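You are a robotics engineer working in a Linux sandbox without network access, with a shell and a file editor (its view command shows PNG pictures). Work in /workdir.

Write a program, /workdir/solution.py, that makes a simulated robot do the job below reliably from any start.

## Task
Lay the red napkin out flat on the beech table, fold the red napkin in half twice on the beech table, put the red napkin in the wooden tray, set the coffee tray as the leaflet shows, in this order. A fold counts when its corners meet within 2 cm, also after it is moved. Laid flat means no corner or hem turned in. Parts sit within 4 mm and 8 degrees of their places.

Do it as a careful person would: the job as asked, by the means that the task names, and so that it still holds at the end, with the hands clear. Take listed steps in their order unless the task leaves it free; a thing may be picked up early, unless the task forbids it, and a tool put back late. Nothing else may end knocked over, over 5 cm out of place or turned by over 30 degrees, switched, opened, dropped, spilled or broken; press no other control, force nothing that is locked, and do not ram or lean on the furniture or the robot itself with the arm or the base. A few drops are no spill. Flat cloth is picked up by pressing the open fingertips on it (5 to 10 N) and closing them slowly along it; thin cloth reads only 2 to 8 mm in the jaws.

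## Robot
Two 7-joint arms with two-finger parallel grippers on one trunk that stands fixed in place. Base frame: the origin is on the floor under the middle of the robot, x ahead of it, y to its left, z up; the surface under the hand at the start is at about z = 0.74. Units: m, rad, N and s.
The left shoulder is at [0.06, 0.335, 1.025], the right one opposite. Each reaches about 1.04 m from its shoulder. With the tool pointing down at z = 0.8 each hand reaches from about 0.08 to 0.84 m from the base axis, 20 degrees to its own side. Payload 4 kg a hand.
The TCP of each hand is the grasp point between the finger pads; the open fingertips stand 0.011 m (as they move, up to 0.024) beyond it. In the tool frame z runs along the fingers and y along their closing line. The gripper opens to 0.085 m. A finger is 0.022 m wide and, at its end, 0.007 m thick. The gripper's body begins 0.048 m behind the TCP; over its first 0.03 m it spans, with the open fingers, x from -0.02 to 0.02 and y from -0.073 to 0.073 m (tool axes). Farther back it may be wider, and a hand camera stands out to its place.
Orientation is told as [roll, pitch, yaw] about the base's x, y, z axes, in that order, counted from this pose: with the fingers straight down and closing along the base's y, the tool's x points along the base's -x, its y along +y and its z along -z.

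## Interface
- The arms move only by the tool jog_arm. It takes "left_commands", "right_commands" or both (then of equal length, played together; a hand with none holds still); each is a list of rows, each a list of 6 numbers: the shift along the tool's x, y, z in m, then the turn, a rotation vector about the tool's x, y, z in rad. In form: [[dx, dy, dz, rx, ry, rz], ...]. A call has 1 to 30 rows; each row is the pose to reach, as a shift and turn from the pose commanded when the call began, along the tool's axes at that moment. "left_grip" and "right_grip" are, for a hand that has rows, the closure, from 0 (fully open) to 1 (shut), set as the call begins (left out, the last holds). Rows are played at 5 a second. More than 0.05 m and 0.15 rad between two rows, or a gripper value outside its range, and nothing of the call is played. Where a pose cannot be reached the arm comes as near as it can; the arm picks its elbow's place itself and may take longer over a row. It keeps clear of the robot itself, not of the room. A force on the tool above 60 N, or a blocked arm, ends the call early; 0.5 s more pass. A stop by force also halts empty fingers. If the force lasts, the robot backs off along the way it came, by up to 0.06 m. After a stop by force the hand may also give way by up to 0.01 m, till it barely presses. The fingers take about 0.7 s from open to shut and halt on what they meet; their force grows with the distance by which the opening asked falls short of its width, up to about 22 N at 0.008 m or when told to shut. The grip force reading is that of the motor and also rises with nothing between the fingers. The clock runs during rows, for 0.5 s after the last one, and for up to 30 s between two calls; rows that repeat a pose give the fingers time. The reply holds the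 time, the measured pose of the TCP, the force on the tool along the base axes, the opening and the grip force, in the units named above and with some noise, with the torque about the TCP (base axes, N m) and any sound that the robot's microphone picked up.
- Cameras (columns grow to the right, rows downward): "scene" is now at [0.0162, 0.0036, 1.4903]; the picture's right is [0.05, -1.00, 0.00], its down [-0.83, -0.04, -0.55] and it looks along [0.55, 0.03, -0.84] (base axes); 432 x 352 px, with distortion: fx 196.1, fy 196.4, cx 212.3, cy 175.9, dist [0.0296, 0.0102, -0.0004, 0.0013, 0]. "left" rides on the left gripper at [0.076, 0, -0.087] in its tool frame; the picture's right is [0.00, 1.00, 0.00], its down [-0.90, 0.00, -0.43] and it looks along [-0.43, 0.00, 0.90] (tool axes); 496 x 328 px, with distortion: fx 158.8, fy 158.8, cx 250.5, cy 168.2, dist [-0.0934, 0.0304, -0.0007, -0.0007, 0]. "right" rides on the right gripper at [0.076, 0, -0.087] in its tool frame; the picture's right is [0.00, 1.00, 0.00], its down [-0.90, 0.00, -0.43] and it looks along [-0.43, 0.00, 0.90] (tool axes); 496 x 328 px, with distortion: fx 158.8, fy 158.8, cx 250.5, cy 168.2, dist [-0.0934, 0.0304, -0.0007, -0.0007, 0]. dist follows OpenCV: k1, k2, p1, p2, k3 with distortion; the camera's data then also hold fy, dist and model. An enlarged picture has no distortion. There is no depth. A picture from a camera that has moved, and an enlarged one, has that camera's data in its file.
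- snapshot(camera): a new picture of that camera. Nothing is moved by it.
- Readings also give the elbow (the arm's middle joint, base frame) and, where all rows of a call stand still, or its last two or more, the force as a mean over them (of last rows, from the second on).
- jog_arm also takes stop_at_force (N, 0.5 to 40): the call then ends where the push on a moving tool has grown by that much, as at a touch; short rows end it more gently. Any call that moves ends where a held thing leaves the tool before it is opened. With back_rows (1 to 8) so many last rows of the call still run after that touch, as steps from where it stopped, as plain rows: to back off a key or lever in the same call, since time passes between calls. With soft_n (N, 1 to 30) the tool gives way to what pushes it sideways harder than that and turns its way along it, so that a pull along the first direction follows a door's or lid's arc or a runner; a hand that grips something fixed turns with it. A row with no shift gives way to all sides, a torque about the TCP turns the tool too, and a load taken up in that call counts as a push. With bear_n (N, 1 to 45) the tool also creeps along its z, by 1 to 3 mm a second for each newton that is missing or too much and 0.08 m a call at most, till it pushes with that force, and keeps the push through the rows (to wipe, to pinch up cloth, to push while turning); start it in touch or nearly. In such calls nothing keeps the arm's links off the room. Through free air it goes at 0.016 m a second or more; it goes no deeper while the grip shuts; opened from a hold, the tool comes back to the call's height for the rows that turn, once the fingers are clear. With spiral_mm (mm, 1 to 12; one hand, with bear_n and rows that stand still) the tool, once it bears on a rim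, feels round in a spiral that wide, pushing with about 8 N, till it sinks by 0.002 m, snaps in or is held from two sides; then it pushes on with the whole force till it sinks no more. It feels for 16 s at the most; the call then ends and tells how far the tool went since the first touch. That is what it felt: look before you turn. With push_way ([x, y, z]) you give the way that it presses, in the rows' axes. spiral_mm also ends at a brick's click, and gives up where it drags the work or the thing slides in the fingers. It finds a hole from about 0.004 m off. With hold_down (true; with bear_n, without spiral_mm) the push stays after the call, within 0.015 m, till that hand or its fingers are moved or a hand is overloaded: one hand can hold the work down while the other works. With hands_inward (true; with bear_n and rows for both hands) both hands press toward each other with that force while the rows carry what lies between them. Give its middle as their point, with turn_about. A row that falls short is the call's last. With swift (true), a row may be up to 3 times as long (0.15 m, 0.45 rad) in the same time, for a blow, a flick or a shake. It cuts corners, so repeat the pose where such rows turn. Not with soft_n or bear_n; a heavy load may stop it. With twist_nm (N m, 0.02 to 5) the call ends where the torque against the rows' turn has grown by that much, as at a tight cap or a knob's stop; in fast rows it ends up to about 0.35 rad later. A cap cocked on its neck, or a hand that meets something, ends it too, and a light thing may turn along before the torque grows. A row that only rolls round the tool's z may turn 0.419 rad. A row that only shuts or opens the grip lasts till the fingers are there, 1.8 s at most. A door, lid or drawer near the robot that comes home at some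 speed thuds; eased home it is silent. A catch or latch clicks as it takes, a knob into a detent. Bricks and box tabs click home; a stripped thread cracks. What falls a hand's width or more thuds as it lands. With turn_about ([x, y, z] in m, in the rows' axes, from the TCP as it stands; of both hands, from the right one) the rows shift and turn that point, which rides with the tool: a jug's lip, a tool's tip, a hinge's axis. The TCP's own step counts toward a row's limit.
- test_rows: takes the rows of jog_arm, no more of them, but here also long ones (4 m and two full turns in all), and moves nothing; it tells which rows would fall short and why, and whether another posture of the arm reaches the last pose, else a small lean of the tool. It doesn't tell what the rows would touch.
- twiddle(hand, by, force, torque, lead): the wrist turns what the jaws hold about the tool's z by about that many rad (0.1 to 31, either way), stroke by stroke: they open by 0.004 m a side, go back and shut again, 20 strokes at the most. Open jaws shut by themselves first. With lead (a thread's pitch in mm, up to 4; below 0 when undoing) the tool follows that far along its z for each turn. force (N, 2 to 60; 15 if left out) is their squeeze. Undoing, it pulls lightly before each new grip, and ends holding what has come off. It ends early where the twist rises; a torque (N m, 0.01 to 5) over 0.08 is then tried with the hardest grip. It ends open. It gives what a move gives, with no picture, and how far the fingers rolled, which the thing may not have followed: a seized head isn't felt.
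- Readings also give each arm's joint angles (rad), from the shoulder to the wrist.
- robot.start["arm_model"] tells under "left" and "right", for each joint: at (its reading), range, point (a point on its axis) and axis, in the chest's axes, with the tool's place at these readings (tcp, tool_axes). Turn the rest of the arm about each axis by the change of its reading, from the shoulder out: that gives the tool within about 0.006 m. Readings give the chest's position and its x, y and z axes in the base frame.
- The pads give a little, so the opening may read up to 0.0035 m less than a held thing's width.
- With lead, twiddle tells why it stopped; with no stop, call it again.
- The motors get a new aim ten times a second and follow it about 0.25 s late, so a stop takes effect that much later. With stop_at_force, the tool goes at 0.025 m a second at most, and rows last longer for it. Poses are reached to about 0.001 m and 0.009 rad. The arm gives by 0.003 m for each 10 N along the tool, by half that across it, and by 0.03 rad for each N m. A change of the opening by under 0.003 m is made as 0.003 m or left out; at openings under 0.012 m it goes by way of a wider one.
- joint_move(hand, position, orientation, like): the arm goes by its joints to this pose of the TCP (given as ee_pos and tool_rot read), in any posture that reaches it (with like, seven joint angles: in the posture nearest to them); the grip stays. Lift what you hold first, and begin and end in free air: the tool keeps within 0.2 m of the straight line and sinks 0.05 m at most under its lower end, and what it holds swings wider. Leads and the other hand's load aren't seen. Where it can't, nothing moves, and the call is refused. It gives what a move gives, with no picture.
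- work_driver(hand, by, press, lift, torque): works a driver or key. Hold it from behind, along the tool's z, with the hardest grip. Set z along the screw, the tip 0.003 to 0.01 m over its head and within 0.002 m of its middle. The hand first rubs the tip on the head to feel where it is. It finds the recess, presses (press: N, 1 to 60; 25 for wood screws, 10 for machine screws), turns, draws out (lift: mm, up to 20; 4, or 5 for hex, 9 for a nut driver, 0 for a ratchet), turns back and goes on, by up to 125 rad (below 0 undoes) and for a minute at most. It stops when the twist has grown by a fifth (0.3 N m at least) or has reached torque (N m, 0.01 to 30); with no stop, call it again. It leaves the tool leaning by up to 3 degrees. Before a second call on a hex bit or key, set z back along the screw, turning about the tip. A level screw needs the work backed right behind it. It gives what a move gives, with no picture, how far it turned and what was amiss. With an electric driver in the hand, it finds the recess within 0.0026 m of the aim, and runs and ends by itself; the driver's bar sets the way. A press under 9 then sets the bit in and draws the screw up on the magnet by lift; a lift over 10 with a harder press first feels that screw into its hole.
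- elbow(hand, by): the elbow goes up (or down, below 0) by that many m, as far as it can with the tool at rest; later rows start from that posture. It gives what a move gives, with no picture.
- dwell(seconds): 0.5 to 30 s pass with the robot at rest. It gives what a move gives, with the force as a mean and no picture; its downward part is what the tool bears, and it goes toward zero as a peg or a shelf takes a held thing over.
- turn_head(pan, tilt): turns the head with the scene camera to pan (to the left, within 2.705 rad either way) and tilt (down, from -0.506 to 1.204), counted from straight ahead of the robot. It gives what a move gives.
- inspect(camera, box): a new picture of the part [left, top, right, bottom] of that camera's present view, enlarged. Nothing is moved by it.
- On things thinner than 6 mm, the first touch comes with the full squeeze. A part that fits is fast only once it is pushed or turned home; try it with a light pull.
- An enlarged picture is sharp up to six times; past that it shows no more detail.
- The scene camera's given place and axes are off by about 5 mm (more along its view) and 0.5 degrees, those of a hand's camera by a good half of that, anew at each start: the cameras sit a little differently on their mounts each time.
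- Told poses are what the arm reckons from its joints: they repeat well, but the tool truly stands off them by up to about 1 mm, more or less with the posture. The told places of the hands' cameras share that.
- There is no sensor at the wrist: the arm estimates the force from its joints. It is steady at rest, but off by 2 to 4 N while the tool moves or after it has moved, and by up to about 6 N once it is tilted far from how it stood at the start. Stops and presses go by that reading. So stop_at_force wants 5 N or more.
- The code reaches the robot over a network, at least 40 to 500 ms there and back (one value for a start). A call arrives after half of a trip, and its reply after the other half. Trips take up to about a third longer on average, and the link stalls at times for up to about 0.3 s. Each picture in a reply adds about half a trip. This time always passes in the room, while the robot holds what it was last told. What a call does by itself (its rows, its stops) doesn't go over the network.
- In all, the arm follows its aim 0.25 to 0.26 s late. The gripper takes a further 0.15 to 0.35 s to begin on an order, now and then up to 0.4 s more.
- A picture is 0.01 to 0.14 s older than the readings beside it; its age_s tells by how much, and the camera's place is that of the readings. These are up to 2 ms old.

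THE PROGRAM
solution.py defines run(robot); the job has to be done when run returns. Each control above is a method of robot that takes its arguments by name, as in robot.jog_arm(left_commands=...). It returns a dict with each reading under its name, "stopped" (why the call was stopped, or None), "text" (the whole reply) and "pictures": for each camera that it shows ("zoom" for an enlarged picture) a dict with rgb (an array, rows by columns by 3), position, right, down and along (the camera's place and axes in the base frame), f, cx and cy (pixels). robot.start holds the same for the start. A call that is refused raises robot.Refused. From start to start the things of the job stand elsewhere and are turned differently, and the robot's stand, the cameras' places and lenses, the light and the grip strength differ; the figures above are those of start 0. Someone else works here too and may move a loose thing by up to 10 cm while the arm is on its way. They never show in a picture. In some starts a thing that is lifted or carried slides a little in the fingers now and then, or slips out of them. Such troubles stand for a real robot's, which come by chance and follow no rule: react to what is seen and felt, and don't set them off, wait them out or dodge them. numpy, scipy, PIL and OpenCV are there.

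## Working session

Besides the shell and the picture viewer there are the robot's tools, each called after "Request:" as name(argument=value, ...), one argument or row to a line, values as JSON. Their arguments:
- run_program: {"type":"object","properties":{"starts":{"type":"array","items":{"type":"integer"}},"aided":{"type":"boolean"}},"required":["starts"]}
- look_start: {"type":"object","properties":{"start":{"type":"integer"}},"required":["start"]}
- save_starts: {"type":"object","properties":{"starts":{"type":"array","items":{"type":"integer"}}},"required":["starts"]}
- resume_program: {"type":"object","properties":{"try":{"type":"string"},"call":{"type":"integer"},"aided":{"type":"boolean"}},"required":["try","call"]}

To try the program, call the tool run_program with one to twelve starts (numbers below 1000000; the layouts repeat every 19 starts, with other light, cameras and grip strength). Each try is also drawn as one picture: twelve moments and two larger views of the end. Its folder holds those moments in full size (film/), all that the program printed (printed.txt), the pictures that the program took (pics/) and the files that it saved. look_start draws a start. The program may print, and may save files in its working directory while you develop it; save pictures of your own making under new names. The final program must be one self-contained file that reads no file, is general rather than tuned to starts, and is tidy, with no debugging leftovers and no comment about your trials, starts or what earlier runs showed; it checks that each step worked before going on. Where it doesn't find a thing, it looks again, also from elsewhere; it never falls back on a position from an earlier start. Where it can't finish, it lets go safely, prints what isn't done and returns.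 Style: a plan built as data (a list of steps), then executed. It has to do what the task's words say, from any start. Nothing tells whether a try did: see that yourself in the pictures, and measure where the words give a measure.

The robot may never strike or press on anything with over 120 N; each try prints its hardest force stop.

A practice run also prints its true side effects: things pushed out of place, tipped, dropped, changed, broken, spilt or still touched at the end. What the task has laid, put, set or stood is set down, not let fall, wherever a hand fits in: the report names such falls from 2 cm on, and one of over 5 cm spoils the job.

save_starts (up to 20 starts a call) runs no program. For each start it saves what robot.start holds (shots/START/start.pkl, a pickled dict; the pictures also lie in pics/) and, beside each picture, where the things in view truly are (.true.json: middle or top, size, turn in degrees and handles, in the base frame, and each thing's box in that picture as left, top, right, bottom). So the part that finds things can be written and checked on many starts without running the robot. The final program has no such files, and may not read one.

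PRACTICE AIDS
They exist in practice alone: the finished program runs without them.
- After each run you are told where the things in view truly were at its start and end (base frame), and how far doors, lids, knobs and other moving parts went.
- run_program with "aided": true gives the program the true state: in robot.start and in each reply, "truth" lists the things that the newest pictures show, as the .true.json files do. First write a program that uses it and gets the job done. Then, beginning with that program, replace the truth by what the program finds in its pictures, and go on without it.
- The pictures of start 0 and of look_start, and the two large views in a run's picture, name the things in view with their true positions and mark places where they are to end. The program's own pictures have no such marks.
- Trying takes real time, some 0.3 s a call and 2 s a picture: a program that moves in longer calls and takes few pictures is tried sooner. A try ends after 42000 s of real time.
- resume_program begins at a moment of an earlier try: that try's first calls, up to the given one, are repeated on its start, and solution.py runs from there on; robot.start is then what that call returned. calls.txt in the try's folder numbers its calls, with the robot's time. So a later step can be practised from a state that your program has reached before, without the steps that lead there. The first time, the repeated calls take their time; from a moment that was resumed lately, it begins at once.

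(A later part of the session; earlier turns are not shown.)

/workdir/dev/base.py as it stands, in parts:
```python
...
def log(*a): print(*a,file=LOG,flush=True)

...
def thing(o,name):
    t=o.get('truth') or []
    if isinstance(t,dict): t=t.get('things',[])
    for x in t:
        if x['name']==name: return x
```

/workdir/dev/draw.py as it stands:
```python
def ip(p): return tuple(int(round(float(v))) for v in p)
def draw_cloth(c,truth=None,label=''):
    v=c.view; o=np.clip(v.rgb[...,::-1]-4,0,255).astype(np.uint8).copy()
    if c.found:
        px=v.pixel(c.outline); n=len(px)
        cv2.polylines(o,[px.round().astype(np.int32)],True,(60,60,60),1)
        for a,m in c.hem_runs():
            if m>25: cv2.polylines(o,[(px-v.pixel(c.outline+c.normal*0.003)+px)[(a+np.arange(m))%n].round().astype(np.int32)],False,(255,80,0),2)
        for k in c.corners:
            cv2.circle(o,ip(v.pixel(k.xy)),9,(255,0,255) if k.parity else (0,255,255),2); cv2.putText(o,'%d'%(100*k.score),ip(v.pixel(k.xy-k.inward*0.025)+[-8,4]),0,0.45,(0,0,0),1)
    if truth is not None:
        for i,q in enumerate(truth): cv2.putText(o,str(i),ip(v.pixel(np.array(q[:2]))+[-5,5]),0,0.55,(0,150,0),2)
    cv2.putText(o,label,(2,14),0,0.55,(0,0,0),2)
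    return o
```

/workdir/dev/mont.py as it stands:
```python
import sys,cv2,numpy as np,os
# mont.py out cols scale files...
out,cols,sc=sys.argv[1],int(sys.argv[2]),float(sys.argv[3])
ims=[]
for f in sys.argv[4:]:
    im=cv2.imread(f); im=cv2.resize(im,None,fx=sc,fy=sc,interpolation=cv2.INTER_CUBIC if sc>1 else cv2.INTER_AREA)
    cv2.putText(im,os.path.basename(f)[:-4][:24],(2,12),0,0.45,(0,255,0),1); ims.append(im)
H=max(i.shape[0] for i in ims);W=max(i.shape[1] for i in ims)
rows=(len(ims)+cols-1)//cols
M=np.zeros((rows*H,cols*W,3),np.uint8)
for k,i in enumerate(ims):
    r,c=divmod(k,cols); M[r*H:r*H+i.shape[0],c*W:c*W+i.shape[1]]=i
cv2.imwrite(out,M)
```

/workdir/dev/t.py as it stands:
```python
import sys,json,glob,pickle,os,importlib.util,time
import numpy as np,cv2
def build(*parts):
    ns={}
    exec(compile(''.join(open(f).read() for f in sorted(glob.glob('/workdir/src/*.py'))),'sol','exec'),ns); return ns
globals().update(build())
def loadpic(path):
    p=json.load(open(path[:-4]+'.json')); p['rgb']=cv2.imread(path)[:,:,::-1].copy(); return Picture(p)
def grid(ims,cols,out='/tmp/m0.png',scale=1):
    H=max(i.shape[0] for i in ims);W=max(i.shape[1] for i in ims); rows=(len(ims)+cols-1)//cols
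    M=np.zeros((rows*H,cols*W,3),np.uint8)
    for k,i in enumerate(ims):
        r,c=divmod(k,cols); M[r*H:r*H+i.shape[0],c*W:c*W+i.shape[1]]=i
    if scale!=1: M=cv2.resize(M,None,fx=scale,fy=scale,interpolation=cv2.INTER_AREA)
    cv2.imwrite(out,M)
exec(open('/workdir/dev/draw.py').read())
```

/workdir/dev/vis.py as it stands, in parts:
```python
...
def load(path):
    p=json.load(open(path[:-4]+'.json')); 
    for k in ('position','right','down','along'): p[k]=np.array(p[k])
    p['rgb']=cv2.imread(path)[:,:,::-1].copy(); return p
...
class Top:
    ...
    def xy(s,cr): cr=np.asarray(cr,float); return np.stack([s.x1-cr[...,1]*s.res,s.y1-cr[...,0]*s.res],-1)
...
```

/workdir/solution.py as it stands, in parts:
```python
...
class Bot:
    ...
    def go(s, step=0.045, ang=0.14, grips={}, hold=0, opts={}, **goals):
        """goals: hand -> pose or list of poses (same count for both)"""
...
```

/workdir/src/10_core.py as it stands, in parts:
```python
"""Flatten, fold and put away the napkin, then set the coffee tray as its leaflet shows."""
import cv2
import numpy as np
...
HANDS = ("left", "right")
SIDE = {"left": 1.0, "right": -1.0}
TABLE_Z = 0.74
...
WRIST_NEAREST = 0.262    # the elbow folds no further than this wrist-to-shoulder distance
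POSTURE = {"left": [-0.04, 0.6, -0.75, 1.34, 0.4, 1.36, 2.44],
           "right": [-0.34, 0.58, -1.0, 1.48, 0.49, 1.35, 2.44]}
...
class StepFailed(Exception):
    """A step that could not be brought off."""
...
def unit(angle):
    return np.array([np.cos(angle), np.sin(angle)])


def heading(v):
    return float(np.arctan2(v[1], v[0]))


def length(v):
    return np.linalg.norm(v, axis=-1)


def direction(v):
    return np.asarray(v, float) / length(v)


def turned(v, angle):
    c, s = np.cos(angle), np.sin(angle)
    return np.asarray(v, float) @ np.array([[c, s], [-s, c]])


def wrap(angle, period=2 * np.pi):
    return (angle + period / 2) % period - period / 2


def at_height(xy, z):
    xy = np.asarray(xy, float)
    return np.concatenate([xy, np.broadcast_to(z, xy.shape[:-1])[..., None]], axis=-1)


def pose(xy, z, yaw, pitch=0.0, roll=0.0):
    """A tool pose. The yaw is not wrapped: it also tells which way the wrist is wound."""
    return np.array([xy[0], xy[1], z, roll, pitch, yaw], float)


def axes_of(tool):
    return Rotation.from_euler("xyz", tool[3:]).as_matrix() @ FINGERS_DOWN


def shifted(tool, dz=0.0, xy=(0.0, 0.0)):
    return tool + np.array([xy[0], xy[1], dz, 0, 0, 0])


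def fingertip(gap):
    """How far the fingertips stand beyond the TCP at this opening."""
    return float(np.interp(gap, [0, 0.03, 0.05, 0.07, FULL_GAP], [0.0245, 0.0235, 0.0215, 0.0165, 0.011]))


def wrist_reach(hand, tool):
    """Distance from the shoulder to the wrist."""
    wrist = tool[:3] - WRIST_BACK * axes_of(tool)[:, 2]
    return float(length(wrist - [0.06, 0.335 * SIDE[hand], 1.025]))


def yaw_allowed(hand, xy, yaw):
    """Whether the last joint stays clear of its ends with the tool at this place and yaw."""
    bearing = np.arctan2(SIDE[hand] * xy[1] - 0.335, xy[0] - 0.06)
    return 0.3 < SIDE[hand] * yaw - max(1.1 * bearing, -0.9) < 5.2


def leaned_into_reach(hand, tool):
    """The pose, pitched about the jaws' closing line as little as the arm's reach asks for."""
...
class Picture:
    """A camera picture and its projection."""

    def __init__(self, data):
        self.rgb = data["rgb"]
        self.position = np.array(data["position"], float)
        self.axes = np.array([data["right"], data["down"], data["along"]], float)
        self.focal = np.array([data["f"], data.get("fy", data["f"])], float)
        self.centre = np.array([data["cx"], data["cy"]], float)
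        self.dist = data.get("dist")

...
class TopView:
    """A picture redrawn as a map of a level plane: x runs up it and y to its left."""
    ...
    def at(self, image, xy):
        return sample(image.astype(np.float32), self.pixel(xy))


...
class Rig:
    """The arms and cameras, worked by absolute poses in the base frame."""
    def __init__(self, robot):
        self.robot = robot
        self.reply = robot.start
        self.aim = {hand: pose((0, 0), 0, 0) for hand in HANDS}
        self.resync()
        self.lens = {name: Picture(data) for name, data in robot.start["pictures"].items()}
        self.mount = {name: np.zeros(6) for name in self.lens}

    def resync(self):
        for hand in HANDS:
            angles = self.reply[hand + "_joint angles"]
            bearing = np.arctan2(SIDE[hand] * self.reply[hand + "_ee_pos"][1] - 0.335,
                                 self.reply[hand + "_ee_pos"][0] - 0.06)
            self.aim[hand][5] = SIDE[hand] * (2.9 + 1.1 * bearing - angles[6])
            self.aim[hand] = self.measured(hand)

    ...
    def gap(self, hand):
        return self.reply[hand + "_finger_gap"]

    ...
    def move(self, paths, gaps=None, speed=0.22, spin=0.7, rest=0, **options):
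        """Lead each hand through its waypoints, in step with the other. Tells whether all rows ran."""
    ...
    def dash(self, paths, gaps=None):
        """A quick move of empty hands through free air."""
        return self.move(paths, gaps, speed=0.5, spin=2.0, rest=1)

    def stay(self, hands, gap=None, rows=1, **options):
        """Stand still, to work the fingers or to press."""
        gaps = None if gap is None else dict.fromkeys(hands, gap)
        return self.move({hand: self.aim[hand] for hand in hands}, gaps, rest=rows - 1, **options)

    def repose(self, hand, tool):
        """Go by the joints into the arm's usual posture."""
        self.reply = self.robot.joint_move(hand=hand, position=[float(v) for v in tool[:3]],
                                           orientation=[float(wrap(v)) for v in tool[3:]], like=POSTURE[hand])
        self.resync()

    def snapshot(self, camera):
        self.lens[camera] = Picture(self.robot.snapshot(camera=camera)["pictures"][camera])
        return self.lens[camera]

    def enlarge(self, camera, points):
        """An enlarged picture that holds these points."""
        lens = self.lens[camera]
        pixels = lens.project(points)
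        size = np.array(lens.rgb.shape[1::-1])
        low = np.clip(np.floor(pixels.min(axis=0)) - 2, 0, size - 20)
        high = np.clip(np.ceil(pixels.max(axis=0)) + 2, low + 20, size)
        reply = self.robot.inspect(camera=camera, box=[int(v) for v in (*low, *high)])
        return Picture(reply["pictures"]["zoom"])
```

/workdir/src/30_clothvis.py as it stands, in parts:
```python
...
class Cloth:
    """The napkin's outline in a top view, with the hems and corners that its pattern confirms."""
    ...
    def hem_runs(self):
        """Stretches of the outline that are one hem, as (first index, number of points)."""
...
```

```bash
cd /workdir; cat > src/20_room.py <<'E'


# ---------------------------------------------------------------- seeing the table

class Box:
    """A rectangle on the table. Its yaw is the heading of its first side."""

    def __init__(self, centre, yaw, size):
        self.centre, self.yaw, self.size = np.array(centre, float), float(yaw), np.array(size, float)

    def place(self, local):
        return self.centre + turned(local, self.yaw)

    def local(self, xy):
        return turned(xy - self.centre, -self.yaw)

    def corners(self):
        return self.place(self.size / 2 * [(1, 1), (-1, 1), (-1, -1), (1, -1)])

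    def outside_by(self, xy):
        return np.max(np.abs(self.local(xy)) - self.size / 2, axis=-1)


def best_box(view, feature, size, yaws, front_only=False):
    """The rectangle of this size in which the feature most exceeds that of its surround, and by how much."""
    reach = int((length(size) / 2 + 0.03) / view.step)
    offsets = -np.moveaxis(np.mgrid[-reach:reach + 1, -reach:reach + 1], 0, -1) * view.step
    found = []
    for yaw in yaws:
        shape = Box((0, 0), yaw, size)
        outside = shape.outside_by(offsets)
        inner = np.clip(0.5 - outside / view.step, 0, 1) * (1 + 2 * (outside > -0.02))
        outer = np.clip(0.5 + outside / view.step, 0, 1) * (outside < 0.02)
        if front_only:
            outer *= shape.local(offsets)[..., 1] < 0
        kernel = inner / inner.sum() - outer / outer.sum()
        response = cv2.filter2D(feature.astype(np.float32), -1, kernel.astype(np.float32),
                                borderType=cv2.BORDER_CONSTANT)
        _, score, _, pixel = cv2.minMaxLoc(response)
        found.append((score, Box(view.place(pixel), yaw, size)))
    return max(found, key=lambda option: option[0])


class Room:
    """Where the table's edges, the three trays and the leaflet are, as the scene camera shows them."""

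    def __init__(self, picture):
        view = TopView(picture, (0.1, -0.8), (0.9, 0.72), 0.004, TABLE_Z + 0.006)
        x, y = view.xy[..., 0], view.xy[..., 1]
        middle = (x > 0.28) & (x < 0.62) & (np.abs(y) < 0.55)
        red, yellow, light = (channel - np.median(channel[middle])
                              for channel in (view.red, view.yellow, np.log(view.rgb[..., 1])))
        wood = np.clip((yellow + 0.18) / 0.1, 0, 1) * np.clip((light + 1.2) / 0.3, 0, 1)
        self.front = self._edge(x[:, 0], wood[:, np.abs(y[0]) < 0.4].mean(axis=1), x[:, 0] < 0.35)
        self.left = self._edge(y[0], -wood[(x[:, 0] > 0.4) & (x[:, 0] < 0.8)].mean(axis=0), y[0] > 0.4)
        on_table = (x > self.front) & (y < self.left)
        level = np.radians(np.arange(-130, -49, 2))

        def find(name, feature, size, yaws, least=0.3, **options):
            score, box = best_box(view, np.clip(feature, 0, 1) * on_table, np.array(size), yaws, **options)
            if score < least:
                raise StepFailed(f"the {name} is not to be seen")
            on_table[box.outside_by(view.xy) < -0.005] = False
            return box

        self.crockery = find("crockery tray", (-red - 0.2) / 0.15 * (light < 0.3), (0.27, 0.19), level, least=0.2)
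        self.wooden = find("wooden tray", (red - 0.3 * np.clip(light, -0.5, 0.5) - 0.04) / 0.2 * (yellow > -0.05),
                           (0.245, 0.245), np.radians(np.arange(-134, -45, 2)))
        self.copper = find("coffee tray", (yellow - 0.03) / 0.2, (0.25, 0.15), level)
        margin = find("leaflet", (-yellow - 0.08) / 0.1 * np.clip(light / 0.2, 0, 1), (0.42, 0.02), level,
                      front_only=True)
        self.leaflet = Box(margin.place((0, 0.09)), margin.yaw, (0.42, 0.2))

    @staticmethod
    def _edge(places, profile, within):
        """Where the profile falls most steeply."""
        slope = ndimage.gaussian_filter1d(profile, 1.0, order=1)
        return float(places[np.argmin(np.where(within, slope, np.inf))])

    def clearance(self, xy):
        """How far these points are from the trays and the leaflet."""
        things = (self.wooden, self.copper, self.crockery, self.leaflet)
        return np.min([thing.outside_by(xy) for thing in things], axis=0)

    def free_sides(self):
        """The least and the greatest y of the free strip between the trays."""
        return (max(self.copper.corners()[:, 1].max(), self.crockery.corners()[:, 1].max()),
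                self.wooden.corners()[:, 1].min())

    def back(self, y):
        """The x of the leaflet's foot line at this y."""
        foot = self.leaflet.place((0, -0.1))
        return foot[0] + (y - foot[1]) / np.tan(self.leaflet.yaw)
E
cat > /tmp/a.py <<'E'
exec(open('/workdir/dev/t.py').read())
for s in range(19):
    P=loadpic(f'shots/{s}/pics/000_scene.png'); T={t['name']:t for t in json.load(open(f'shots/{s}/pics/000_scene.true.json'))['things']}
    t=time.time()
    try: R=Room(P)
    except StepFailed as e: print(s,e); continue
    tb=T['beech table']['top']
    def e(b,n):
        if n not in T: return None
        return (1000*(b.centre-T[n]['centre'][:2])).round().astype(int).tolist(), round(np.degrees(b.yaw)-T[n]['yaw'])
    print(s,'%.1fs'%(time.time()-t),round(1000*(R.front-tb[0]+.395)),round(1000*(R.left-tb[1]-.615)),e(R.wooden,'wooden tray'),e(R.copper,'copper coffee tray'),e(R.crockery,'crockery tray'),e(R.leaflet,'coffee tray leaflet'))
E
python3 /tmp/a.py
```

```text
0 0.6s -17 -5 ([5, 3], 0) ([-1, 1], 0) ([-4, 1], 0) ([-3, 1], 0)
1 0.6s -17 -5 ([2, 3], 1) ([-5, 5], -2) ([-8, 5], 0) ([-9, 5], -1)
2 0.6s -17 7 ([-1, 14], 3) ([-2, 13], 2) ([-8, 13], 0) ([-3, 13], 0)
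3 0.6s -31 -3 ([-16, 10], 1) ([-15, 5], 0) ([-18, 7], 0) ([-20, 3], 0)
4 0.6s -9 7 ([15, 9], 0) ([8, -2], 1) ([8, 1], 0) ([13, 3], 1)
5 0.6s -9 1 ([17, 5], 0) ([4, -6], 0) ([4, -5], 0) ([10, -10], 0)
6 0.6s -9 5 ([23, 16], 1) ([2, 1], -2) ([4, -1], -2) ([13, -4], 0)
7 0.6s -13 -5 ([3, 2], 0) ([2, 0], 0) ([0, 1], 0) ([0, -1], 0)
8 0.6s -9 3 ([16, 7], 1) ([8, -6], 0) ([8, -3], 0) ([13, 7], 0)
9 0.6s -5 -9 ([16, 0], 1) ([13, -6], 1) ([12, -7], 0) ([12, -2], 0)
10 0.6s -9 3 ([17, 12], -2) ([7, -2], 0) ([8, 1], 0) None
11 0.6s -13 -9 ([7, 0], 1) ([-2, -6], -1) ([0, -7], 0) ([3, -6], 2)
12 0.6s -13 3 ([8, 9], 2) ([-4, 4], -1) ([0, 5], 0) ([1, 3], 1)
13 0.6s -7 5 ([23, 13], 1) ([9, -7], 1) ([14, -5], 0) ([16, 3], 0)
14 0.6s -37 11 ([16, 17], 1) ([1, -5], 0) ([6, -2], -1) ([12, -5], 1)
15 0.6s -13 3 ([17, 10], 1) ([2, -8], -2) ([4, -7], 0) ([8, 5], 0)
16 0.6s -7 -3 ([15, 7], 2) ([14, -5], 3) ([10, -5], 0) ([9, 3], 2)
17 0.6s -3 -7 ([20, 5], 0) ([8, 0], -1) ([6, -1], 0) ([10, -1], 1)
18 0.6s -27 -1 ([4, 10], 2) ([-10, 1], 0) ([-14, 1], 0) ([-13, -3], -1)
```

```bash
cd /workdir; python3 - <<'E'
s=open('src/20_room.py').read()
i=s.index('class Room:')
s=s[:i]+'''def tones(view, wood):
    """How much redder, yellower and lighter than the bare wood each place is."""
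    return [channel - np.median(channel[wood & view.seen])
            for channel in (view.red, view.yellow, np.log(view.rgb[..., 1]))]


# For each thing: the size and the height of its outline, and its colour as a function of the tones.
OUTLINES = {
    "crockery tray": ((0.27, 0.19), 0.006, lambda red, yellow, light: (-red - 0.2) / 0.15 * (light < 0.3)),
    "wooden tray": ((0.245, 0.245), 0.018,
                    lambda red, yellow, light: (red - 0.3 * np.clip(light, -0.5, 0.5) - 0.04) / 0.2 * (yellow > -0.05)),
    "coffee tray": ((0.25, 0.15), 0.007, lambda red, yellow, light: (yellow - 0.03) / 0.2),
    "leaflet": ((0.42, 0.02), 0.005, lambda red, yellow, light: (-yellow - 0.08) / 0.1 * np.clip(light / 0.2, 0, 1)),
}


class Room:
    """Where the table's edges, the three trays and the leaflet are."""

    def __init__(self, picture):
        low, high = (0.1, -0.8), (0.9, 0.72)
        view = TopView(picture, low, high, 0.004, TABLE_Z - 0.012)
        x, y = view.xy[..., 0], view.xy[..., 1]
        middle = (x > 0.28) & (x < 0.62) & (np.abs(y) < 0.55)
        _, yellow, light = tones(view, middle)
        wood = np.clip((yellow + 0.18) / 0.1, 0, 1) * np.clip((light + 1.2) / 0.3, 0, 1)
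        self.front = 0.006 + steepest_fall(x[:, 0], wood[:, np.abs(y[0]) < 0.4].mean(axis=1), x[:, 0] < 0.35)
        self.left = steepest_fall(y[0], -wood[(x[:, 0] > 0.4) & (x[:, 0] < 0.8)].mean(axis=0), y[0] > 0.4) - 0.01
        self.things = {}
        for name, (_, height, _) in OUTLINES.items():
            view = TopView(picture, low, high, 0.004, TABLE_Z + height)
            if not self._find(name, view, middle, np.radians(np.arange(-134, -45, 2))):
                raise StepFailed(f"the {name} is not to be seen")

    def _find(self, name, view, wood, yaws):
        size, _, colour = OUTLINES[name]
        free = view.seen & self.on_table(view.xy, -0.02) & (self.clearance(view.xy, but=name) > -0.005)
        feature = np.clip(colour(*tones(view, wood)), 0, 1) * free
        score, box = best_box(view, feature, np.array(size), yaws, front_only=name == "leaflet")
        if score > 0.25:
            self.things[name] = Box(box.place((0, 0.09)), box.yaw, (0.42, 0.2)) if name == "leaflet" else box
        return score > 0.25

    def find_again(self, name, picture):
        """Bring a tray's place up to date from a nearer picture. Tells whether it shows there."""
        box = self.things[name]
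        view = TopView(picture, box.centre - 0.3, box.centre + 0.3, 0.0025, TABLE_Z + OUTLINES[name][1])
        wood = self.on_table(view.xy) & (self.clearance(view.xy) > 0.01)
        return self._find(name, view, wood, box.yaw + np.radians(np.arange(-30, 31, 1.5)))

    def shift(self, offset):
        self.front, self.left = self.front + offset[0], self.left + offset[1]
        for box in self.things.values():
            box.centre += offset

    def on_table(self, xy, margin=0.0):
        return (xy[..., 0] > self.front + margin) & (xy[..., 1] < self.left - margin)

    def clearance(self, xy, but=None):
        """How far these points are from the trays and the leaflet."""
        return np.min([np.ones(np.shape(xy)[:-1])]
                      + [box.outside_by(xy) for name, box in self.things.items() if name != but], axis=0)

    def free_sides(self):
        """The least and the greatest y of the free strip between the trays."""
        return (max(self.things[name].corners()[:, 1].max() for name in ("coffee tray", "crockery tray")),
                self.things["wooden tray"].corners()[:, 1].min())

    def back(self, y):
        """The x of the leaflet's foot line at this y."""
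        leaflet = self.things["leaflet"]
        foot = leaflet.place((0, -0.1))
        return foot[0] + (y - foot[1]) / np.tan(leaflet.yaw)
'''
s=s.replace('''def tones(view''','''def steepest_fall(places, profile, within):
    slope = ndimage.gaussian_filter1d(profile, 1.0, order=1)
    return float(places[np.argmin(np.where(within, slope, np.inf))])


def tones(view''')
open('src/20_room.py','w').write(s)
E
cat > /tmp/a.py <<'E'
exec(open('/workdir/dev/t.py').read())
for s in range(19):
    P=loadpic(f'shots/{s}/pics/000_scene.png'); T={t['name']:t for t in json.load(open(f'shots/{s}/pics/000_scene.true.json'))['things']}
    t=time.time()
    try: R=Room(P)
    except StepFailed as e: print(s,e); continue
    tb=T['beech table']['top']
    def e(b,n):
        b=R.things[b]
        if n not in T: return None
        return (1000*(b.centre-T[n]['centre'][:2])).round().astype(int).tolist(), round(np.degrees(b.yaw)-T[n]['yaw'])
    print(s,'%.1fs'%(time.time()-t),round(1000*(R.front-tb[0]+.395)),round(1000*(R.left-tb[1]-.615)),e('wooden tray','wooden tray'),e('coffee tray','copper coffee tray'),e('leaflet','coffee tray leaflet'),end=' | ')
    print(R.find_again('wooden tray',loadpic(f'shots/{s}/pics/000_left.png')),e('wooden tray','wooden tray'),R.find_again('coffee tray',loadpic(f'shots/{s}/pics/000_right.png')),e('coffee tray','copper coffee tray'))
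E
python3 /tmp/a.py; python3 dev/mont.py /tmp/m0.png 3 1 shots/{0,7}/pics/000_left.png shots/3/pics/000_right.png
```

```text
0 0.8s -7 -3 ([-3, -1], 0) ([-5, 1], -2) ([-3, 1], 0) | True ([2, -3], 0) True ([45, -4], 4)
1 0.7s -7 1 ([-6, -1], 1) ([-5, 5], -2) ([-9, 5], -1) | True ([1, -1], 1) True ([108, -3], 4)
2 0.7s -7 9 ([-5, 6], 3) ([-2, 13], 2) ([-3, 13], 0) | True ([5, 1], 0) False ([-2, 13], 2)
3 0.7s -21 3 ([-24, 2], 1) ([-15, 5], 0) ([-20, 7], 0) | True ([4, 2], 1) False ([-15, 5], 0)
4 0.7s 1 13 ([7, 5], 0) ([8, 2], 1) ([13, 3], 1) | True ([-1, 2], 0) True ([3, -3], 0)
5 0.7s 1 3 ([9, 1], 0) ([4, -6], 0) ([10, -10], 0) | True ([4, -4], 0) True ([-6, -1], -2)
6 0.7s 1 11 ([15, 8], 1) ([2, 1], -2) ([13, -4], 0) | True ([2, 0], 1) False ([2, 1], -2)
7 0.7s -3 1 ([-1, -2], 0) ([2, 0], 0) ([0, -1], 0) | True ([4, -2], 0) True ([55, 0], 2)
8 0.7s 1 5 ([4, -1], 3) ([8, -2], 0) ([13, 3], 0) | True ([2, -1], 0) True ([51, -2], 0)
9 0.7s 5 -3 ([8, -4], 1) ([13, -6], 1) ([12, -2], 0) | True ([-2, 1], 1) True ([1, -1], 0)
10 0.7s 1 5 ([9, 4], 0) ([7, -2], 0) None | True ([4, -1], 0) True ([2, -2], -2)
11 0.8s -3 -3 ([3, -4], 1) ([-2, -6], -1) ([7, -1], 0) | True ([5, -4], -2) True ([6, 2], -2)
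12 0.7s -3 9 ([-4, 1], 0) ([-4, 4], -1) ([1, 3], 1) | True ([4, 3], 0) True ([4, -1], 0)
13 0.7s 3 7 ([15, 5], 1) ([9, -7], 1) ([20, 3], 0) | True ([3, 3], 1) True ([51, -2], 0)
14 0.7s -27 13 ([4, 9], 3) ([1, -5], 0) ([16, -21], 1) | True ([4, 4], -2) True ([6, -8], 0)
15 0.8s -3 9 ([9, 6], 1) ([2, -8], -2) ([8, 1], 0) | True ([4, -1], 1) True ([22, 2], 1)
16 0.7s 3 -1 ([7, 3], 2) ([14, -5], 3) ([9, -1], 2) | True ([2, 3], 0) True ([96, -3], 2)
17 0.7s 7 -1 ([12, 1], 0) ([8, 4], -1) ([10, -1], 1) | True ([0, -1], 0) True ([-2, 1], 0)
18 0.8s -17 5 ([-4, 6], 2) ([-14, 5], -2) ([-13, -3], -1) | True ([1, -2], 0) True ([1, 0], 1)
```

View /tmp/m0.png

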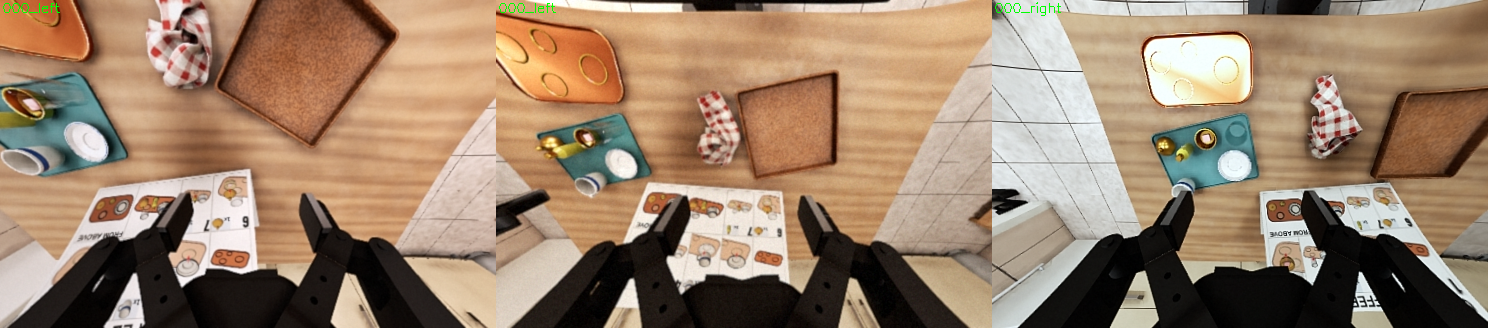

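```bash
cd /workdir; python3 - <<'E'
s=open('src/20_room.py').read()
s=s.replace('''    "coffee tray": ((0.25, 0.15), 0.007, lambda red, yellow, light: (yellow - 0.03) / 0.2),
    "leaflet": ((0.42, 0.02), 0.005, lambda red, yellow, light: (-yellow - 0.08) / 0.1 * np.clip(light / 0.2, 0, 1)),
''','''    "leaflet": ((0.42, 0.02), 0.005, lambda red, yellow, light: (-yellow - 0.08) / 0.1 * np.clip(light / 0.2, 0, 1)),
    "coffee tray": ((0.25, 0.15), 0.007,
                    lambda red, yellow, light: np.maximum((yellow - 0.03) / 0.2, (light - 0.3) / 0.15)),
''')
s=s.replace('''        feature = np.clip(colour(*tones(view, wood)), 0, 1) * free
''','''        if name != "leaflet" and "leaflet" in self.things:
            free &= view.xy[..., 0] < self.back(view.xy[..., 1])
        feature = np.clip(colour(*tones(view, wood)), 0, 1) * free
''')
open('src/20_room.py','w').write(s)
s=open('src/10_core.py').read()
s=s.replace('''        self.mount = {name: np.zeros(6) for name in self.lens}
''','''        self.offset = {name: np.zeros(3) for name in self.lens}
''')
s=s.replace('''        self.lens[camera] = Picture(self.robot.snapshot(camera=camera)["pictures"][camera])
        return self.lens[camera]
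''','''        self.lens[camera] = Picture(self.robot.snapshot(camera=camera)["pictures"][camera], self.offset[camera])
        return self.lens[camera]
''')
s=s.replace('''        return Picture(reply["pictures"]["zoom"])''','''        return Picture(reply["pictures"]["zoom"], self.offset[camera])

    def level_head(self):
        self.reply = self.robot.turn_head(pan=0.0, tilt=1.0)''')
s=s.replace('''    def __init__(self, data):
        self.rgb = data["rgb"]
        self.position = np.array(data["position"], float)''','''    def __init__(self, data, offset=0.0):
        self.rgb = data["rgb"]
        self.position = np.array(data["position"], float) + offset''')
s=s.replace('''        self.lens = {name: Picture(data) for name, data in robot.start["pictures"].items()}
        self.offset = {name: np.zeros(3) for name in self.lens}
''','''        self.lens = {}
        self.offset = {name: np.zeros(3) for name in (*HANDS, "scene")}
''')
open('src/10_core.py','w').write(s)
E
python3 /tmp/a.py | cut -d'|' -f1 | awk '{print $1,$8,$9,$10,$11,$12,$13}' | paste - - - 
cat > src/35_job.py <<'E'


# ---------------------------------------------------------------- getting ready, and the wooden tray

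HOVER_Z = 0.87
RIM_MIDDLE = 0.1165      # from the wooden tray's centre
STRIP_WIDTH = 0.50       # the free strip wanted for spreading the napkin


class Job:
    """The robot and what it knows of the table."""

    def __init__(self, robot):
        self.rig = Rig(robot)
        self.room = None
        self.tray_home = None

    def park(self, right_y, left_y):
        """Raise both hands and take them to the sides of the scene camera's view."""
        rig, paths = self.rig, {}
        for hand, y in (("left", left_y), ("right", right_y)):
            tool = rig.aim[hand]
            paths[hand] = [pose(tool[:2], max(tool[2], 0.92), tool[5]), pose((0.42, y), 1.02, SIDE[hand] * np.pi / 2)]
        rig.dash(paths)

    def park_beside_strip(self):
        right, left = self.room.free_sides()
        self.park(right - 0.06, left + 0.06)


def survey(job):
    """Bring the arms into their usual posture and find the things on the table."""
    rig = job.rig
    for hand in HANDS:
        if np.abs(np.subtract(rig.reply[hand + "_joint angles"], POSTURE[hand])).max() > 1.5:
            rig.repose(hand, pose((0.45, 0.27 * SIDE[hand]), 1.05, 0.0))
    rig.level_head()
    rig.dash({"left": pose((0.42, 0.40), 1.08, np.pi / 2), "right": pose((0.42, -0.45), 1.08, -np.pi / 2)})
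    job.room = room = Room(rig.snapshot("scene"))
    from_afar = room.things["wooden tray"]
    near = look_at_wooden_tray(job)
    offset = near.centre - from_afar.centre
    if length(offset) < 0.035:
        room.things["wooden tray"] = from_afar
        room.shift(offset)
        rig.offset["scene"] = at_height(offset, 0.0)
    room.things["wooden tray"] = near
    rig.snapshot("scene")


def look_at_wooden_tray(job):
    for height in (1.06, 1.11):
        job.rig.dash({"left": pose(job.room.things["wooden tray"].centre + (0, 0.06), height, np.pi / 2)})
        if job.room.find_again("wooden tray", job.rig.snapshot("left")):
            return job.room.things["wooden tray"]
    raise StepFailed("the wooden tray is not to be seen")


def slide_wooden_tray(job, goal):
    """Take the tray by the middle of its left rim and slide it till its centre is at the goal."""
    rig, room = job.rig, job.room
    for _ in range(5):
        tray = room.things["wooden tray"]
        if length(goal - tray.centre) < 0.012:
            return
        outward = np.pi / 2 + wrap(tray.yaw, np.pi / 2)
        grip = pose(tray.centre + RIM_MIDDLE * unit(outward), 0.776, outward + np.pi / 2)
        rig.dash({"left": shifted(grip, 0.25)}, {"left": 0.05})
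        if not room.find_again("wooden tray", rig.snapshot("left")):
            look_at_wooden_tray(job)
        if length(room.things["wooden tray"].centre - tray.centre) > 0.012:
            continue
        rig.move({"left": [shifted(grip, 0.04), grip]})
        rig.stay(["left"], gap=0.0)
        if 0.002 < rig.gap("left") < 0.02:
            rig.move({"left": shifted(grip, xy=goal - tray.centre)}, speed=0.15, rest=1)
            room.things["wooden tray"] = Box(tray.centre + rig.aim["left"][:2] - grip[:2], tray.yaw, tray.size)
        rig.stay(["left"], gap=0.04)
        rig.move({"left": shifted(rig.aim["left"], 0.08)})
        look_at_wooden_tray(job)
    raise StepFailed("the wooden tray would not slide")


def make_room(job):
    """Slide the wooden tray aside, as far as spreading the napkin needs."""
    room = job.room
    tray = room.things["wooden tray"]
    job.tray_home = tray.centre.copy()
    right, left = room.free_sides()
    way = min(STRIP_WIDTH - (left - right), room.left - 0.01 - tray.corners()[:, 1].max())
    if way > 0.03:
        slide_wooden_tray(job, tray.centre + (0, way))


def return_wooden_tray(job):
    slide_wooden_tray(job, job.tray_home)
E
cat > src/40_flatten.py <<'E'


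# ---------------------------------------------------------------- handling the napkin

PINCH_GAP = 0.03
PINCH_FORCE = 7
CORNER_SPAN = 0.247      # between the hands when they hold one hem taut by its corners
HANG_Z = 1.10


class Pinch:
    """A place on the napkin's outline to take it by. The pinched ridge runs inward from there."""

    def __init__(self, edge, inward, kind):
        self.edge, self.inward, self.kind = edge, inward, kind
        self.spot = edge + inward * {"corner": 0.024, "hem": 0.016, "fold": 0.02}[kind]

    def found_in(self, cloth):
        """The same place in another picture of the napkin, if that shows it."""
        corners = [corner for corner in cloth.corners if length(corner.xy - self.edge) < 0.02]
        if corners and self.kind == "corner":
            return Pinch(corners[0].xy, corners[0].inward, self.kind)
        away = length(cloth.outline - self.edge) + cloth.cut + (cloth.normal @ self.inward < 0.3)
        if away.min() > 0.025:
            return None
        near = cloth.outline[away < away.min() + 0.008]
        edge = cloth.outline[away.argmin()] if self.kind == "hem" else near[np.argmin(near @ self.inward)]
        return Pinch(edge, self.inward, self.kind)


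def see_cloth(job, picture, low, high):
    room, view = job.room, TopView(picture, low, high)
    allowed = room.on_table(view.xy, 0.002) & (room.clearance(view.xy) > 0.004)
    return Cloth(view, allowed & (view.xy[..., 0] < room.back(view.xy[..., 1]) - 0.006))


def look_at_napkin(job):
    """The napkin as the scene camera shows it, with the hands out of the way."""
    room = job.room
    job.park_beside_strip()
    right, left = room.free_sides()
    for margin in (0.02, 0.25):
        low = (room.front - 0.01, right - margin)
        high = (max(room.back(right), room.back(left)), left + margin)
        picture = job.rig.enlarge("scene", at_height([low, high, (low[0], high[1]), (high[0], low[1])], TABLE_Z))
        cloth = see_cloth(job, picture, low, high)
        if cloth.found:
            return cloth
    raise StepFailed("the napkin is not to be seen")


def camera_place(tool):
    return tool[:2] - 0.08 * unit(tool[5])


def crowding(room, tools):
    """How badly these poses crowd each other, the leaflet, or the arms' reach."""
    cost = 0.0
    for hand, tool in tools.items():
        camera = camera_place(tool)
        cost += 1.0 * (not yaw_allowed(hand, tool, tool[5])) + 10 * max(camera[0] + 0.02 - room.back(camera[1]), 0)
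        cost += 10 * max(WRIST_NEAREST - wrist_reach(hand, leaned_into_reach(hand, tool)), 0)
    if len(tools) == 2:
        left, right = ([tool[:2], camera_place(tool)] for tool in tools.values())
        cost += 10 * max(0.16 - min(length(a - b) for a in left for b in right), 0)
    return cost


def wrist_yaws(room, starts, ends):
    """The turns by half a circle that suit each hand best at both its poses."""
    def cost(turns):
        first, last = ({hand: tools[hand] + [0, 0, 0, 0, 0, turn] for hand, turn in zip(tools, turns)}
                       for tools in (starts, ends))
        winding = sum(abs(SIDE[hand] * tool[5] - 1.8) for hand, tool in first.items())
        return crowding(room, first) + crowding(room, last) + 0.01 * winding
    turns = min(itertools.product(np.pi * np.arange(-2, 3), repeat=len(starts)), key=cost)
    return dict(zip(starts, turns)), cost(turns)


def take(job, pinches, yaws):
    """Pinch the napkin at these places. Returns them as seen from near, or None if it has been moved."""
    rig = job.rig

    def poses(z):
        return {hand: leaned_pinch(hand, pinch.spot, z, yaws[hand]) for hand, pinch in pinches.items()}

    hover = poses(HOVER_Z)
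    rig.dash({hand: [pose(tool[:2], 0.95, tool[5]), tool] for hand, tool in hover.items()},
             dict.fromkeys(pinches, PINCH_GAP))
    pinches = dict(pinches)
    for hand, pinch in pinches.items():
        cloth = see_cloth(job, rig.snapshot(hand), pinch.spot - 0.065, pinch.spot + 0.065)
        pinches[hand] = pinch.found_in(cloth) if cloth.found else None
    if None in pinches.values():
        return None
    rig.move(poses(TABLE_Z + fingertip(PINCH_GAP) + 0.004), speed=0.15)
    slack = dict.fromkeys(pinches, np.zeros(2))
    if len(pinches) == 2:
        line = direction(pinches["left"].spot - pinches["right"].spot)
        slack = {hand: -SIDE[hand] * line * PINCH_GAP / 2 * abs(line @ unit(yaws[hand] + np.pi / 2)) for hand in HANDS}
    rig.move({hand: [rig.aim[hand]] * 3 + [shifted(rig.aim[hand], xy=slack[hand])] for hand in pinches},
             speed=0.04, bear_n=PINCH_FORCE)
    rig.stay(pinches, gap=0.0, rows=4, bear_n=PINCH_FORCE)
    return pinches


def leaned_pinch(hand, spot, z, yaw):
    """The pose that brings the fingertips over this spot, leaning if the arm's reach asks for it."""
    upright = pose(spot, z, yaw)
    tool = leaned_into_reach(hand, upright)
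    tool[:3] += 0.024 * (axes_of(upright)[:, 2] - axes_of(tool)[:, 2])
    tool[2] += 0.011 * abs(tool[4])
    return tool


def let_go(job, hands):
    """Open the fingers while they rest on the cloth, which smooths the pinched ridge out again."""
    rig = job.rig
    rig.stay(hands, rows=2, bear_n=4)
    rig.stay(hands, gap=PINCH_GAP + 0.004, rows=3, bear_n=4)
    rig.move({hand: shifted(rig.aim[hand], 0.06) for hand in hands}, speed=0.12)


# ---------------------------------------------------------------- laying the napkin flat

def lies_flat(cloth):
    """Whether the outline is the whole square, with no corner or hem turned in."""
    (x, y), sides, angle = cv2.minAreaRect((1000 * cloth.outline).astype(np.float32))
    box = Box((x / 1000, y / 1000), np.radians(angle), np.array(sides) / 1000)
    missing = max(length(cloth.outline - corner).min() for corner in box.corners())
    return cloth.area > 0.94 * NAPKIN ** 2 and missing < 0.02 and cloth.hem.mean() > 0.7


def choose_pinches(room, cloth):
    """The most promising places to lift the napkin by: two corners, the ends of a hem, or its far ends."""
    def free(pinch):
        return (room.on_table(pinch.spot, 0.015) and room.clearance(pinch.spot) > 0.03
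                and pinch.spot[0] < room.back(pinch.spot[1]) - 0.04)

    count = len(cloth.outline)
    sure = [corner for corner in cloth.corners if corner.score > 0.8]
    at_corner = {corner.index: Pinch(corner.xy, corner.inward, "corner") for corner in sure}
    options = [(2 + a.score + b.score + length(a.xy - b.xy), at_corner[a.index], at_corner[b.index])
               for a, b in itertools.combinations(sure, 2) if a.parity != b.parity]
    for first, number in cloth.hem_runs():
        ends = []
        for end, sense in ((first - 1, 1), (first + number, -1)):
            inside = (end + sense * np.arange(20, max(number // 2, 21), 10)) % count
            places = [at_corner[end % count]] if end % count in at_corner else []
            places += [Pinch(cloth.outline[i], cloth.normal[i], "hem") for i in inside]
            ends += [pinch for pinch in places if free(pinch)][:1]
        if len(ends) == 2:
            corners = sum(pinch.kind == "corner" for pinch in ends)
            options.append((1 + corners ** 2 + 4 * length(ends[0].spot - ends[1].spot), *ends))
    rim = [Pinch(cloth.outline[i], direction(cloth.outline[i - 22] + cloth.outline[(i + 22) % count]
                                             - 2 * cloth.outline[i] + 0.01 * cloth.normal[i]), "fold")
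           for i in range(0, count, 6) if not cloth.cut[i]]
    rim = [pinch for pinch in rim + list(at_corner.values())
           if free(pinch) and cloth.view.at(cloth.mask, pinch.spot) > 0.5]
    options += [(length(a.edge - b.edge) + 0.04 * [a.kind, b.kind].count("corner"), a, b)
                for a, b in itertools.combinations(rim, 2)]
    options = [(value, a, b) for value, a, b in options if length(a.spot - b.spot) > 0.15 and free(a) and free(b)]
    if options:
        return list(max(options, key=lambda option: option[0])[1:])
    if not rim:
        raise StepFailed("no part of the napkin lies free")
    return [max(rim, key=lambda pinch: length(pinch.edge - cloth.middle) + 0.04 * (pinch.kind == "corner"))]


class Spread:
    """One go at spreading the napkin: lift it, pull it taut between the hands, and draw it over the table."""

    def __init__(self, job, cloth, pinches):
        self.job = job
        right, left = job.room.free_sides()
        self.y = float(np.clip(0.0, right + 0.21, left - 0.21))
        self.widest = min(0.38, 2 * min(self.y - right, left - self.y) - 0.06)
        self.far = min(job.room.back(self.y + 0.17), job.room.back(self.y - 0.17))
        self.by_corners = [pinch.kind for pinch in pinches] == ["corner"] * 2
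        holds = [dict(zip(HANDS, pair)) for pair in (pinches, pinches[::-1])]
        if len(pinches) == 1:
            holds = [{hand: pinches[0]} for hand in HANDS]
        plans = [self._plan(cloth, hold) for hold in holds]
        _, self.pinches, self.turn, self.way, self.yaws = min(plans, key=lambda plan: plan[0])

    def _plan(self, cloth, pinches):
        """What it costs to take the napkin so, how far it is turned, and which way it is drawn."""
        room = self.job.room
        middle = np.mean([pinch.spot for pinch in pinches.values()], axis=0)
        turn, way, span = 0.0, 1, 0.0
        if len(pinches) == 2:
            line = pinches["left"].spot - pinches["right"].spot
            turn, span = wrap(np.pi / 2 - heading(line)), CORNER_SPAN
            if self.by_corners and turned(cloth.middle - middle, turn)[0] > 0:
                way = -1
        starts = {hand: pose(pinch.spot, 0.77, heading(pinch.inward)) for hand, pinch in pinches.items()}
        ends = {hand: pose((self._end(way), self.y + SIDE[hand] * span / 2), 0.77, tool[5] + turn)
                for hand, tool in starts.items()}
        turns, cost = wrist_yaws(room, starts, ends)
        cost += 2 * max(abs(turn) - 1.75, 0) + 0.05 * abs(turn) + 0.1 * (way < 0)
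        return cost, pinches, turn, way, {hand: starts[hand][5] + turns[hand] for hand in pinches}

    def _end(self, way):
        return min(self.far - 0.06, self.job.room.front + 0.36) if way > 0 else self.job.room.front + 0.04

    def _poses(self, middle, z, span, turn_left=0.0):
        """Both hands about this middle, with so much of the turn still to go."""
        line = unit(np.pi / 2 - turn_left)
        return {hand: leaned_into_reach(hand, pose(middle + SIDE[hand] * line * span / 2, z,
                                                   self.yaws[hand] + self.turn - turn_left)) for hand in self.pinches}

    def _carry(self, waypoints, **options):
        """Follow the waypoints to their end, also if the cloth leaves a hand on the way."""
        rig = self.job.rig
        if not rig.move({hand: [tools[hand] for tools in waypoints] for hand in self.pinches}, **options):
            rig.move(waypoints[-1], **options)

    def _span(self):
        rig = self.job.rig
        return length(rig.aim["left"][:2] - rig.aim["right"][:2]) if len(self.pinches) == 2 else 0.0

    def run(self):
        rig, room = self.job.rig, self.job.room
        if take(self.job, self.pinches, self.yaws) is None:
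            return
        span, start = self._span(), np.mean([rig.aim[hand][:2] for hand in self.pinches], axis=0)
        above = np.array([room.front + 0.03 if self.way > 0 else self.far - 0.04, self.y])
        lift = [(0.0, 0.82), (0.25, 0.92), (0.5, 1.0), (0.75, 1.06), (1.0, HANG_Z)]
        self._carry([self._poses(start + part * (above - start), z, span, (1 - part) * self.turn) for part, z in lift])
        kinds = {pinch.kind for pinch in self.pinches.values()}
        widest = CORNER_SPAN if self.by_corners else self.widest if "fold" in kinds else span + 0.01
        if span and widest > span + 0.012:
            taut = not rig.move(self._poses(above, HANG_Z, widest), stop_at_force=5)
            widest = self._span() - 0.015 * taut
        span = min(widest, span + 1.0) if span else 0.0
        end, low = self._end(self.way), TABLE_Z + fingertip(0.0) + 0.003
        if self.way > 0:
            path = [(room.front - 0.025, 1.06), (room.front - 0.025, 0.94), (room.front + 0.11, 0.82),
                    (end - 0.04, 0.785), (end, low)]
        else:
            path = [(above[0] + part * (end - above[0]), z)
                    for part, z in ((0, 1.07), (0.15, 1.035), (0.45, 0.95), (0.75, 0.85), (0.92, 0.79), (1, low))]
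        self._carry([self._poses(np.array([x, self.y]), z, span) for x, z in path], speed=0.18)
        let_go(self.job, list(self.pinches))


def flatten(job):
    for _ in range(SPREADS):
        cloth = look_at_napkin(job)
        if lies_flat(cloth):
            return
        Spread(job, cloth, choose_pinches(job.room, cloth)).run()
    raise StepFailed("the napkin would not lie flat")
E
sed -i 's/^import cv2$/import itertools\n\nimport cv2/' src/10_core.py
cat > dev/wrap.py <<'E'


# ================================================================ development harness
import time as _time, pickle as _pickle, traceback as _tb
_LOG=open('log.txt','a')
def log(*a): print(*a,file=_LOG,flush=True)
def r3(v,n=3): return np.round(np.asarray(v,float),n).tolist()
TRUTH={}
class Spy:
    def __init__(s,robot):
        s.r=robot; s.Refused=robot.Refused; s.n=0; s.start=robot.start; s.note(s.start)
        if 'left_ee_pos' not in s.start: s.start=s.dwell(seconds=0.5)
    def note(s,o):
        for t in (o.get('truth') or []): TRUTH[t['name']]=t
    def __getattr__(s,name):
        f=getattr(s.r,name)
        def call(**k):
            t=_time.time(); o=f(**k); s.n+=1; s.note(o)
            if name in('snapshot','inspect'): log('#%d'%s.n,name,k.get('camera')); return o
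            hs=[h for h in HANDS if h+'_commands' in k or k.get('hand')==h]
            opts={a:b for a,b in k.items() if not a.endswith('commands') and a not in('like',)}
            log('#%d'%s.n,name[:4],len(k.get(hs[0]+'_commands',[])) if hs else '',{a:(round(b,2) if isinstance(b,float) else b) for a,b in opts.items()},'t',o.get('time'),o.get('stopped') or '',
                *['%s %s %s F%s gap %s'%(h[0].upper(),r3(o[h+'_ee_pos']),r3(o[h+'_tool_rot'],2),r3(o[h+'_contact_force'],0),o[h+'_finger_gap']) for h in hs if h+'_ee_pos' in o])
            ex=[l for l in o['text'].split('\n') if l and not l.startswith(('left_','right_','time','chest','head','left joints','right joints'))]
            if ex: log('    ',ex)
            return o
        return call
def ip(p): return tuple(int(round(float(v))) for v in p)
_PIC=[0]; _LAST={}
def save_cloth(c,tag,pinches=()):
    n=TRUTH.get('red napkin'); o=draw_cloth(c,n and n['own_corners'],'%s %s'%(tag,n['lies_open'] if n else ''))
    for p in pinches: cv2.line(o,ip(c.view.pixel(p.edge)),ip(c.view.pixel(p.spot)),(0,255,0),3)
    cv2.imwrite('top_%s.png'%tag,o)
_look=look_at_napkin
def look_at_napkin(job):
    c=_look(job); _PIC[0]+=1; _LAST['tag']='%02d'%_PIC[0]; n=TRUTH.get('red napkin') or {}
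    log('LOOK',_LAST['tag'],'call',job.rig.robot.n,'t',job.rig.reply['time'],'area %.3f hem %.2f'%(c.area/0.09,c.hem.mean()),'corners',[(r3(k.xy),round(k.score,2),k.parity) for k in c.corners],'TRUE',n.get('lies_open'),n.get('top_z'),n.get('own_corners'))
    save_cloth(c,_LAST['tag']); _LAST['cloth']=c; return c
_take=take
def take(job,pinches,yaws,*a,**k):
    log('TAKE',{h:(p.kind,r3(p.spot),round(np.degrees(heading(p.inward))),round(np.degrees(yaws[h]))) for h,p in pinches.items()})
    if 'cloth' in _LAST: save_cloth(_LAST['cloth'],_LAST['tag'],pinches.values())
    o=_take(job,pinches,yaws,*a,**k)
    log('TOOK',o and {h:r3(p.spot-pinches[h].spot) for h,p in o.items()}); return o
E
cat > dev/mk.sh <<'E'
#!/bin/bash
# mk.sh experiment.py
cd /workdir; cat src/*.py dev/wrap.py dev/draw.py "$1" > solution.py; python3 -m py_compile solution.py && python3 -m pyflakes solution.py 2>/dev/null | grep -v redefinition | head
E
chmod +x dev/mk.sh
cat > dev/e3.py <<'E'
SPREADS=5
def run(robot):
    job=Job(Spy(robot))
    try:
        survey(job); log('ROOM',job.room.front,job.room.left,{n:(r3(b.centre),round(np.degrees(b.yaw))) for n,b in job.room.things.items()},job.rig.offset['scene'])
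        make_room(job); log('SIDES',job.room.free_sides())
        flatten(job); print('flat')
    except StepFailed as e:
        print(e); look_at_napkin(job)
    except Exception: log(_tb.format_exc()); print(_tb.format_exc()[-300:])
E
dev/mk.sh dev/e3.py
```

```text
0 ([-5, 1], -2) ([-3, 1], 0)	1 ([-5, 5], -2) ([-9, 5], -1)	2 ([-6, 13], 2) ([-3, 13], 0)
3 ([-19, 5], 0) ([-20, 7], 0)	4 ([4, 2], 1) ([13, 3], 1)	5 ([0, -6], 0) ([10, -10], 0)
6 ([2, 1], 0) ([13, -4], 0)	7 ([2, 0], 0) ([0, -1], 0)	8 ([4, -2], 2) ([13, 3], 0)
9 ([9, -6], 1) ([12, -2], 0)	10 ([3, -2], 0) None  	11 ([-2, -6], -1) ([7, -1], 0)
12 ([-4, 4], 1) ([1, 3], 1)	13 ([5, -7], -1) ([20, 3], 0)	14 ([1, -5], 0) ([16, -21], 1)
15 ([-2, -8], 0) ([8, 1], 0)	16 ([14, -5], 3) ([9, -1], 2)	17 ([4, 4], 1) ([10, -1], 1)
18 ([-14, 5], -2) ([-13, -3], -1)		
```

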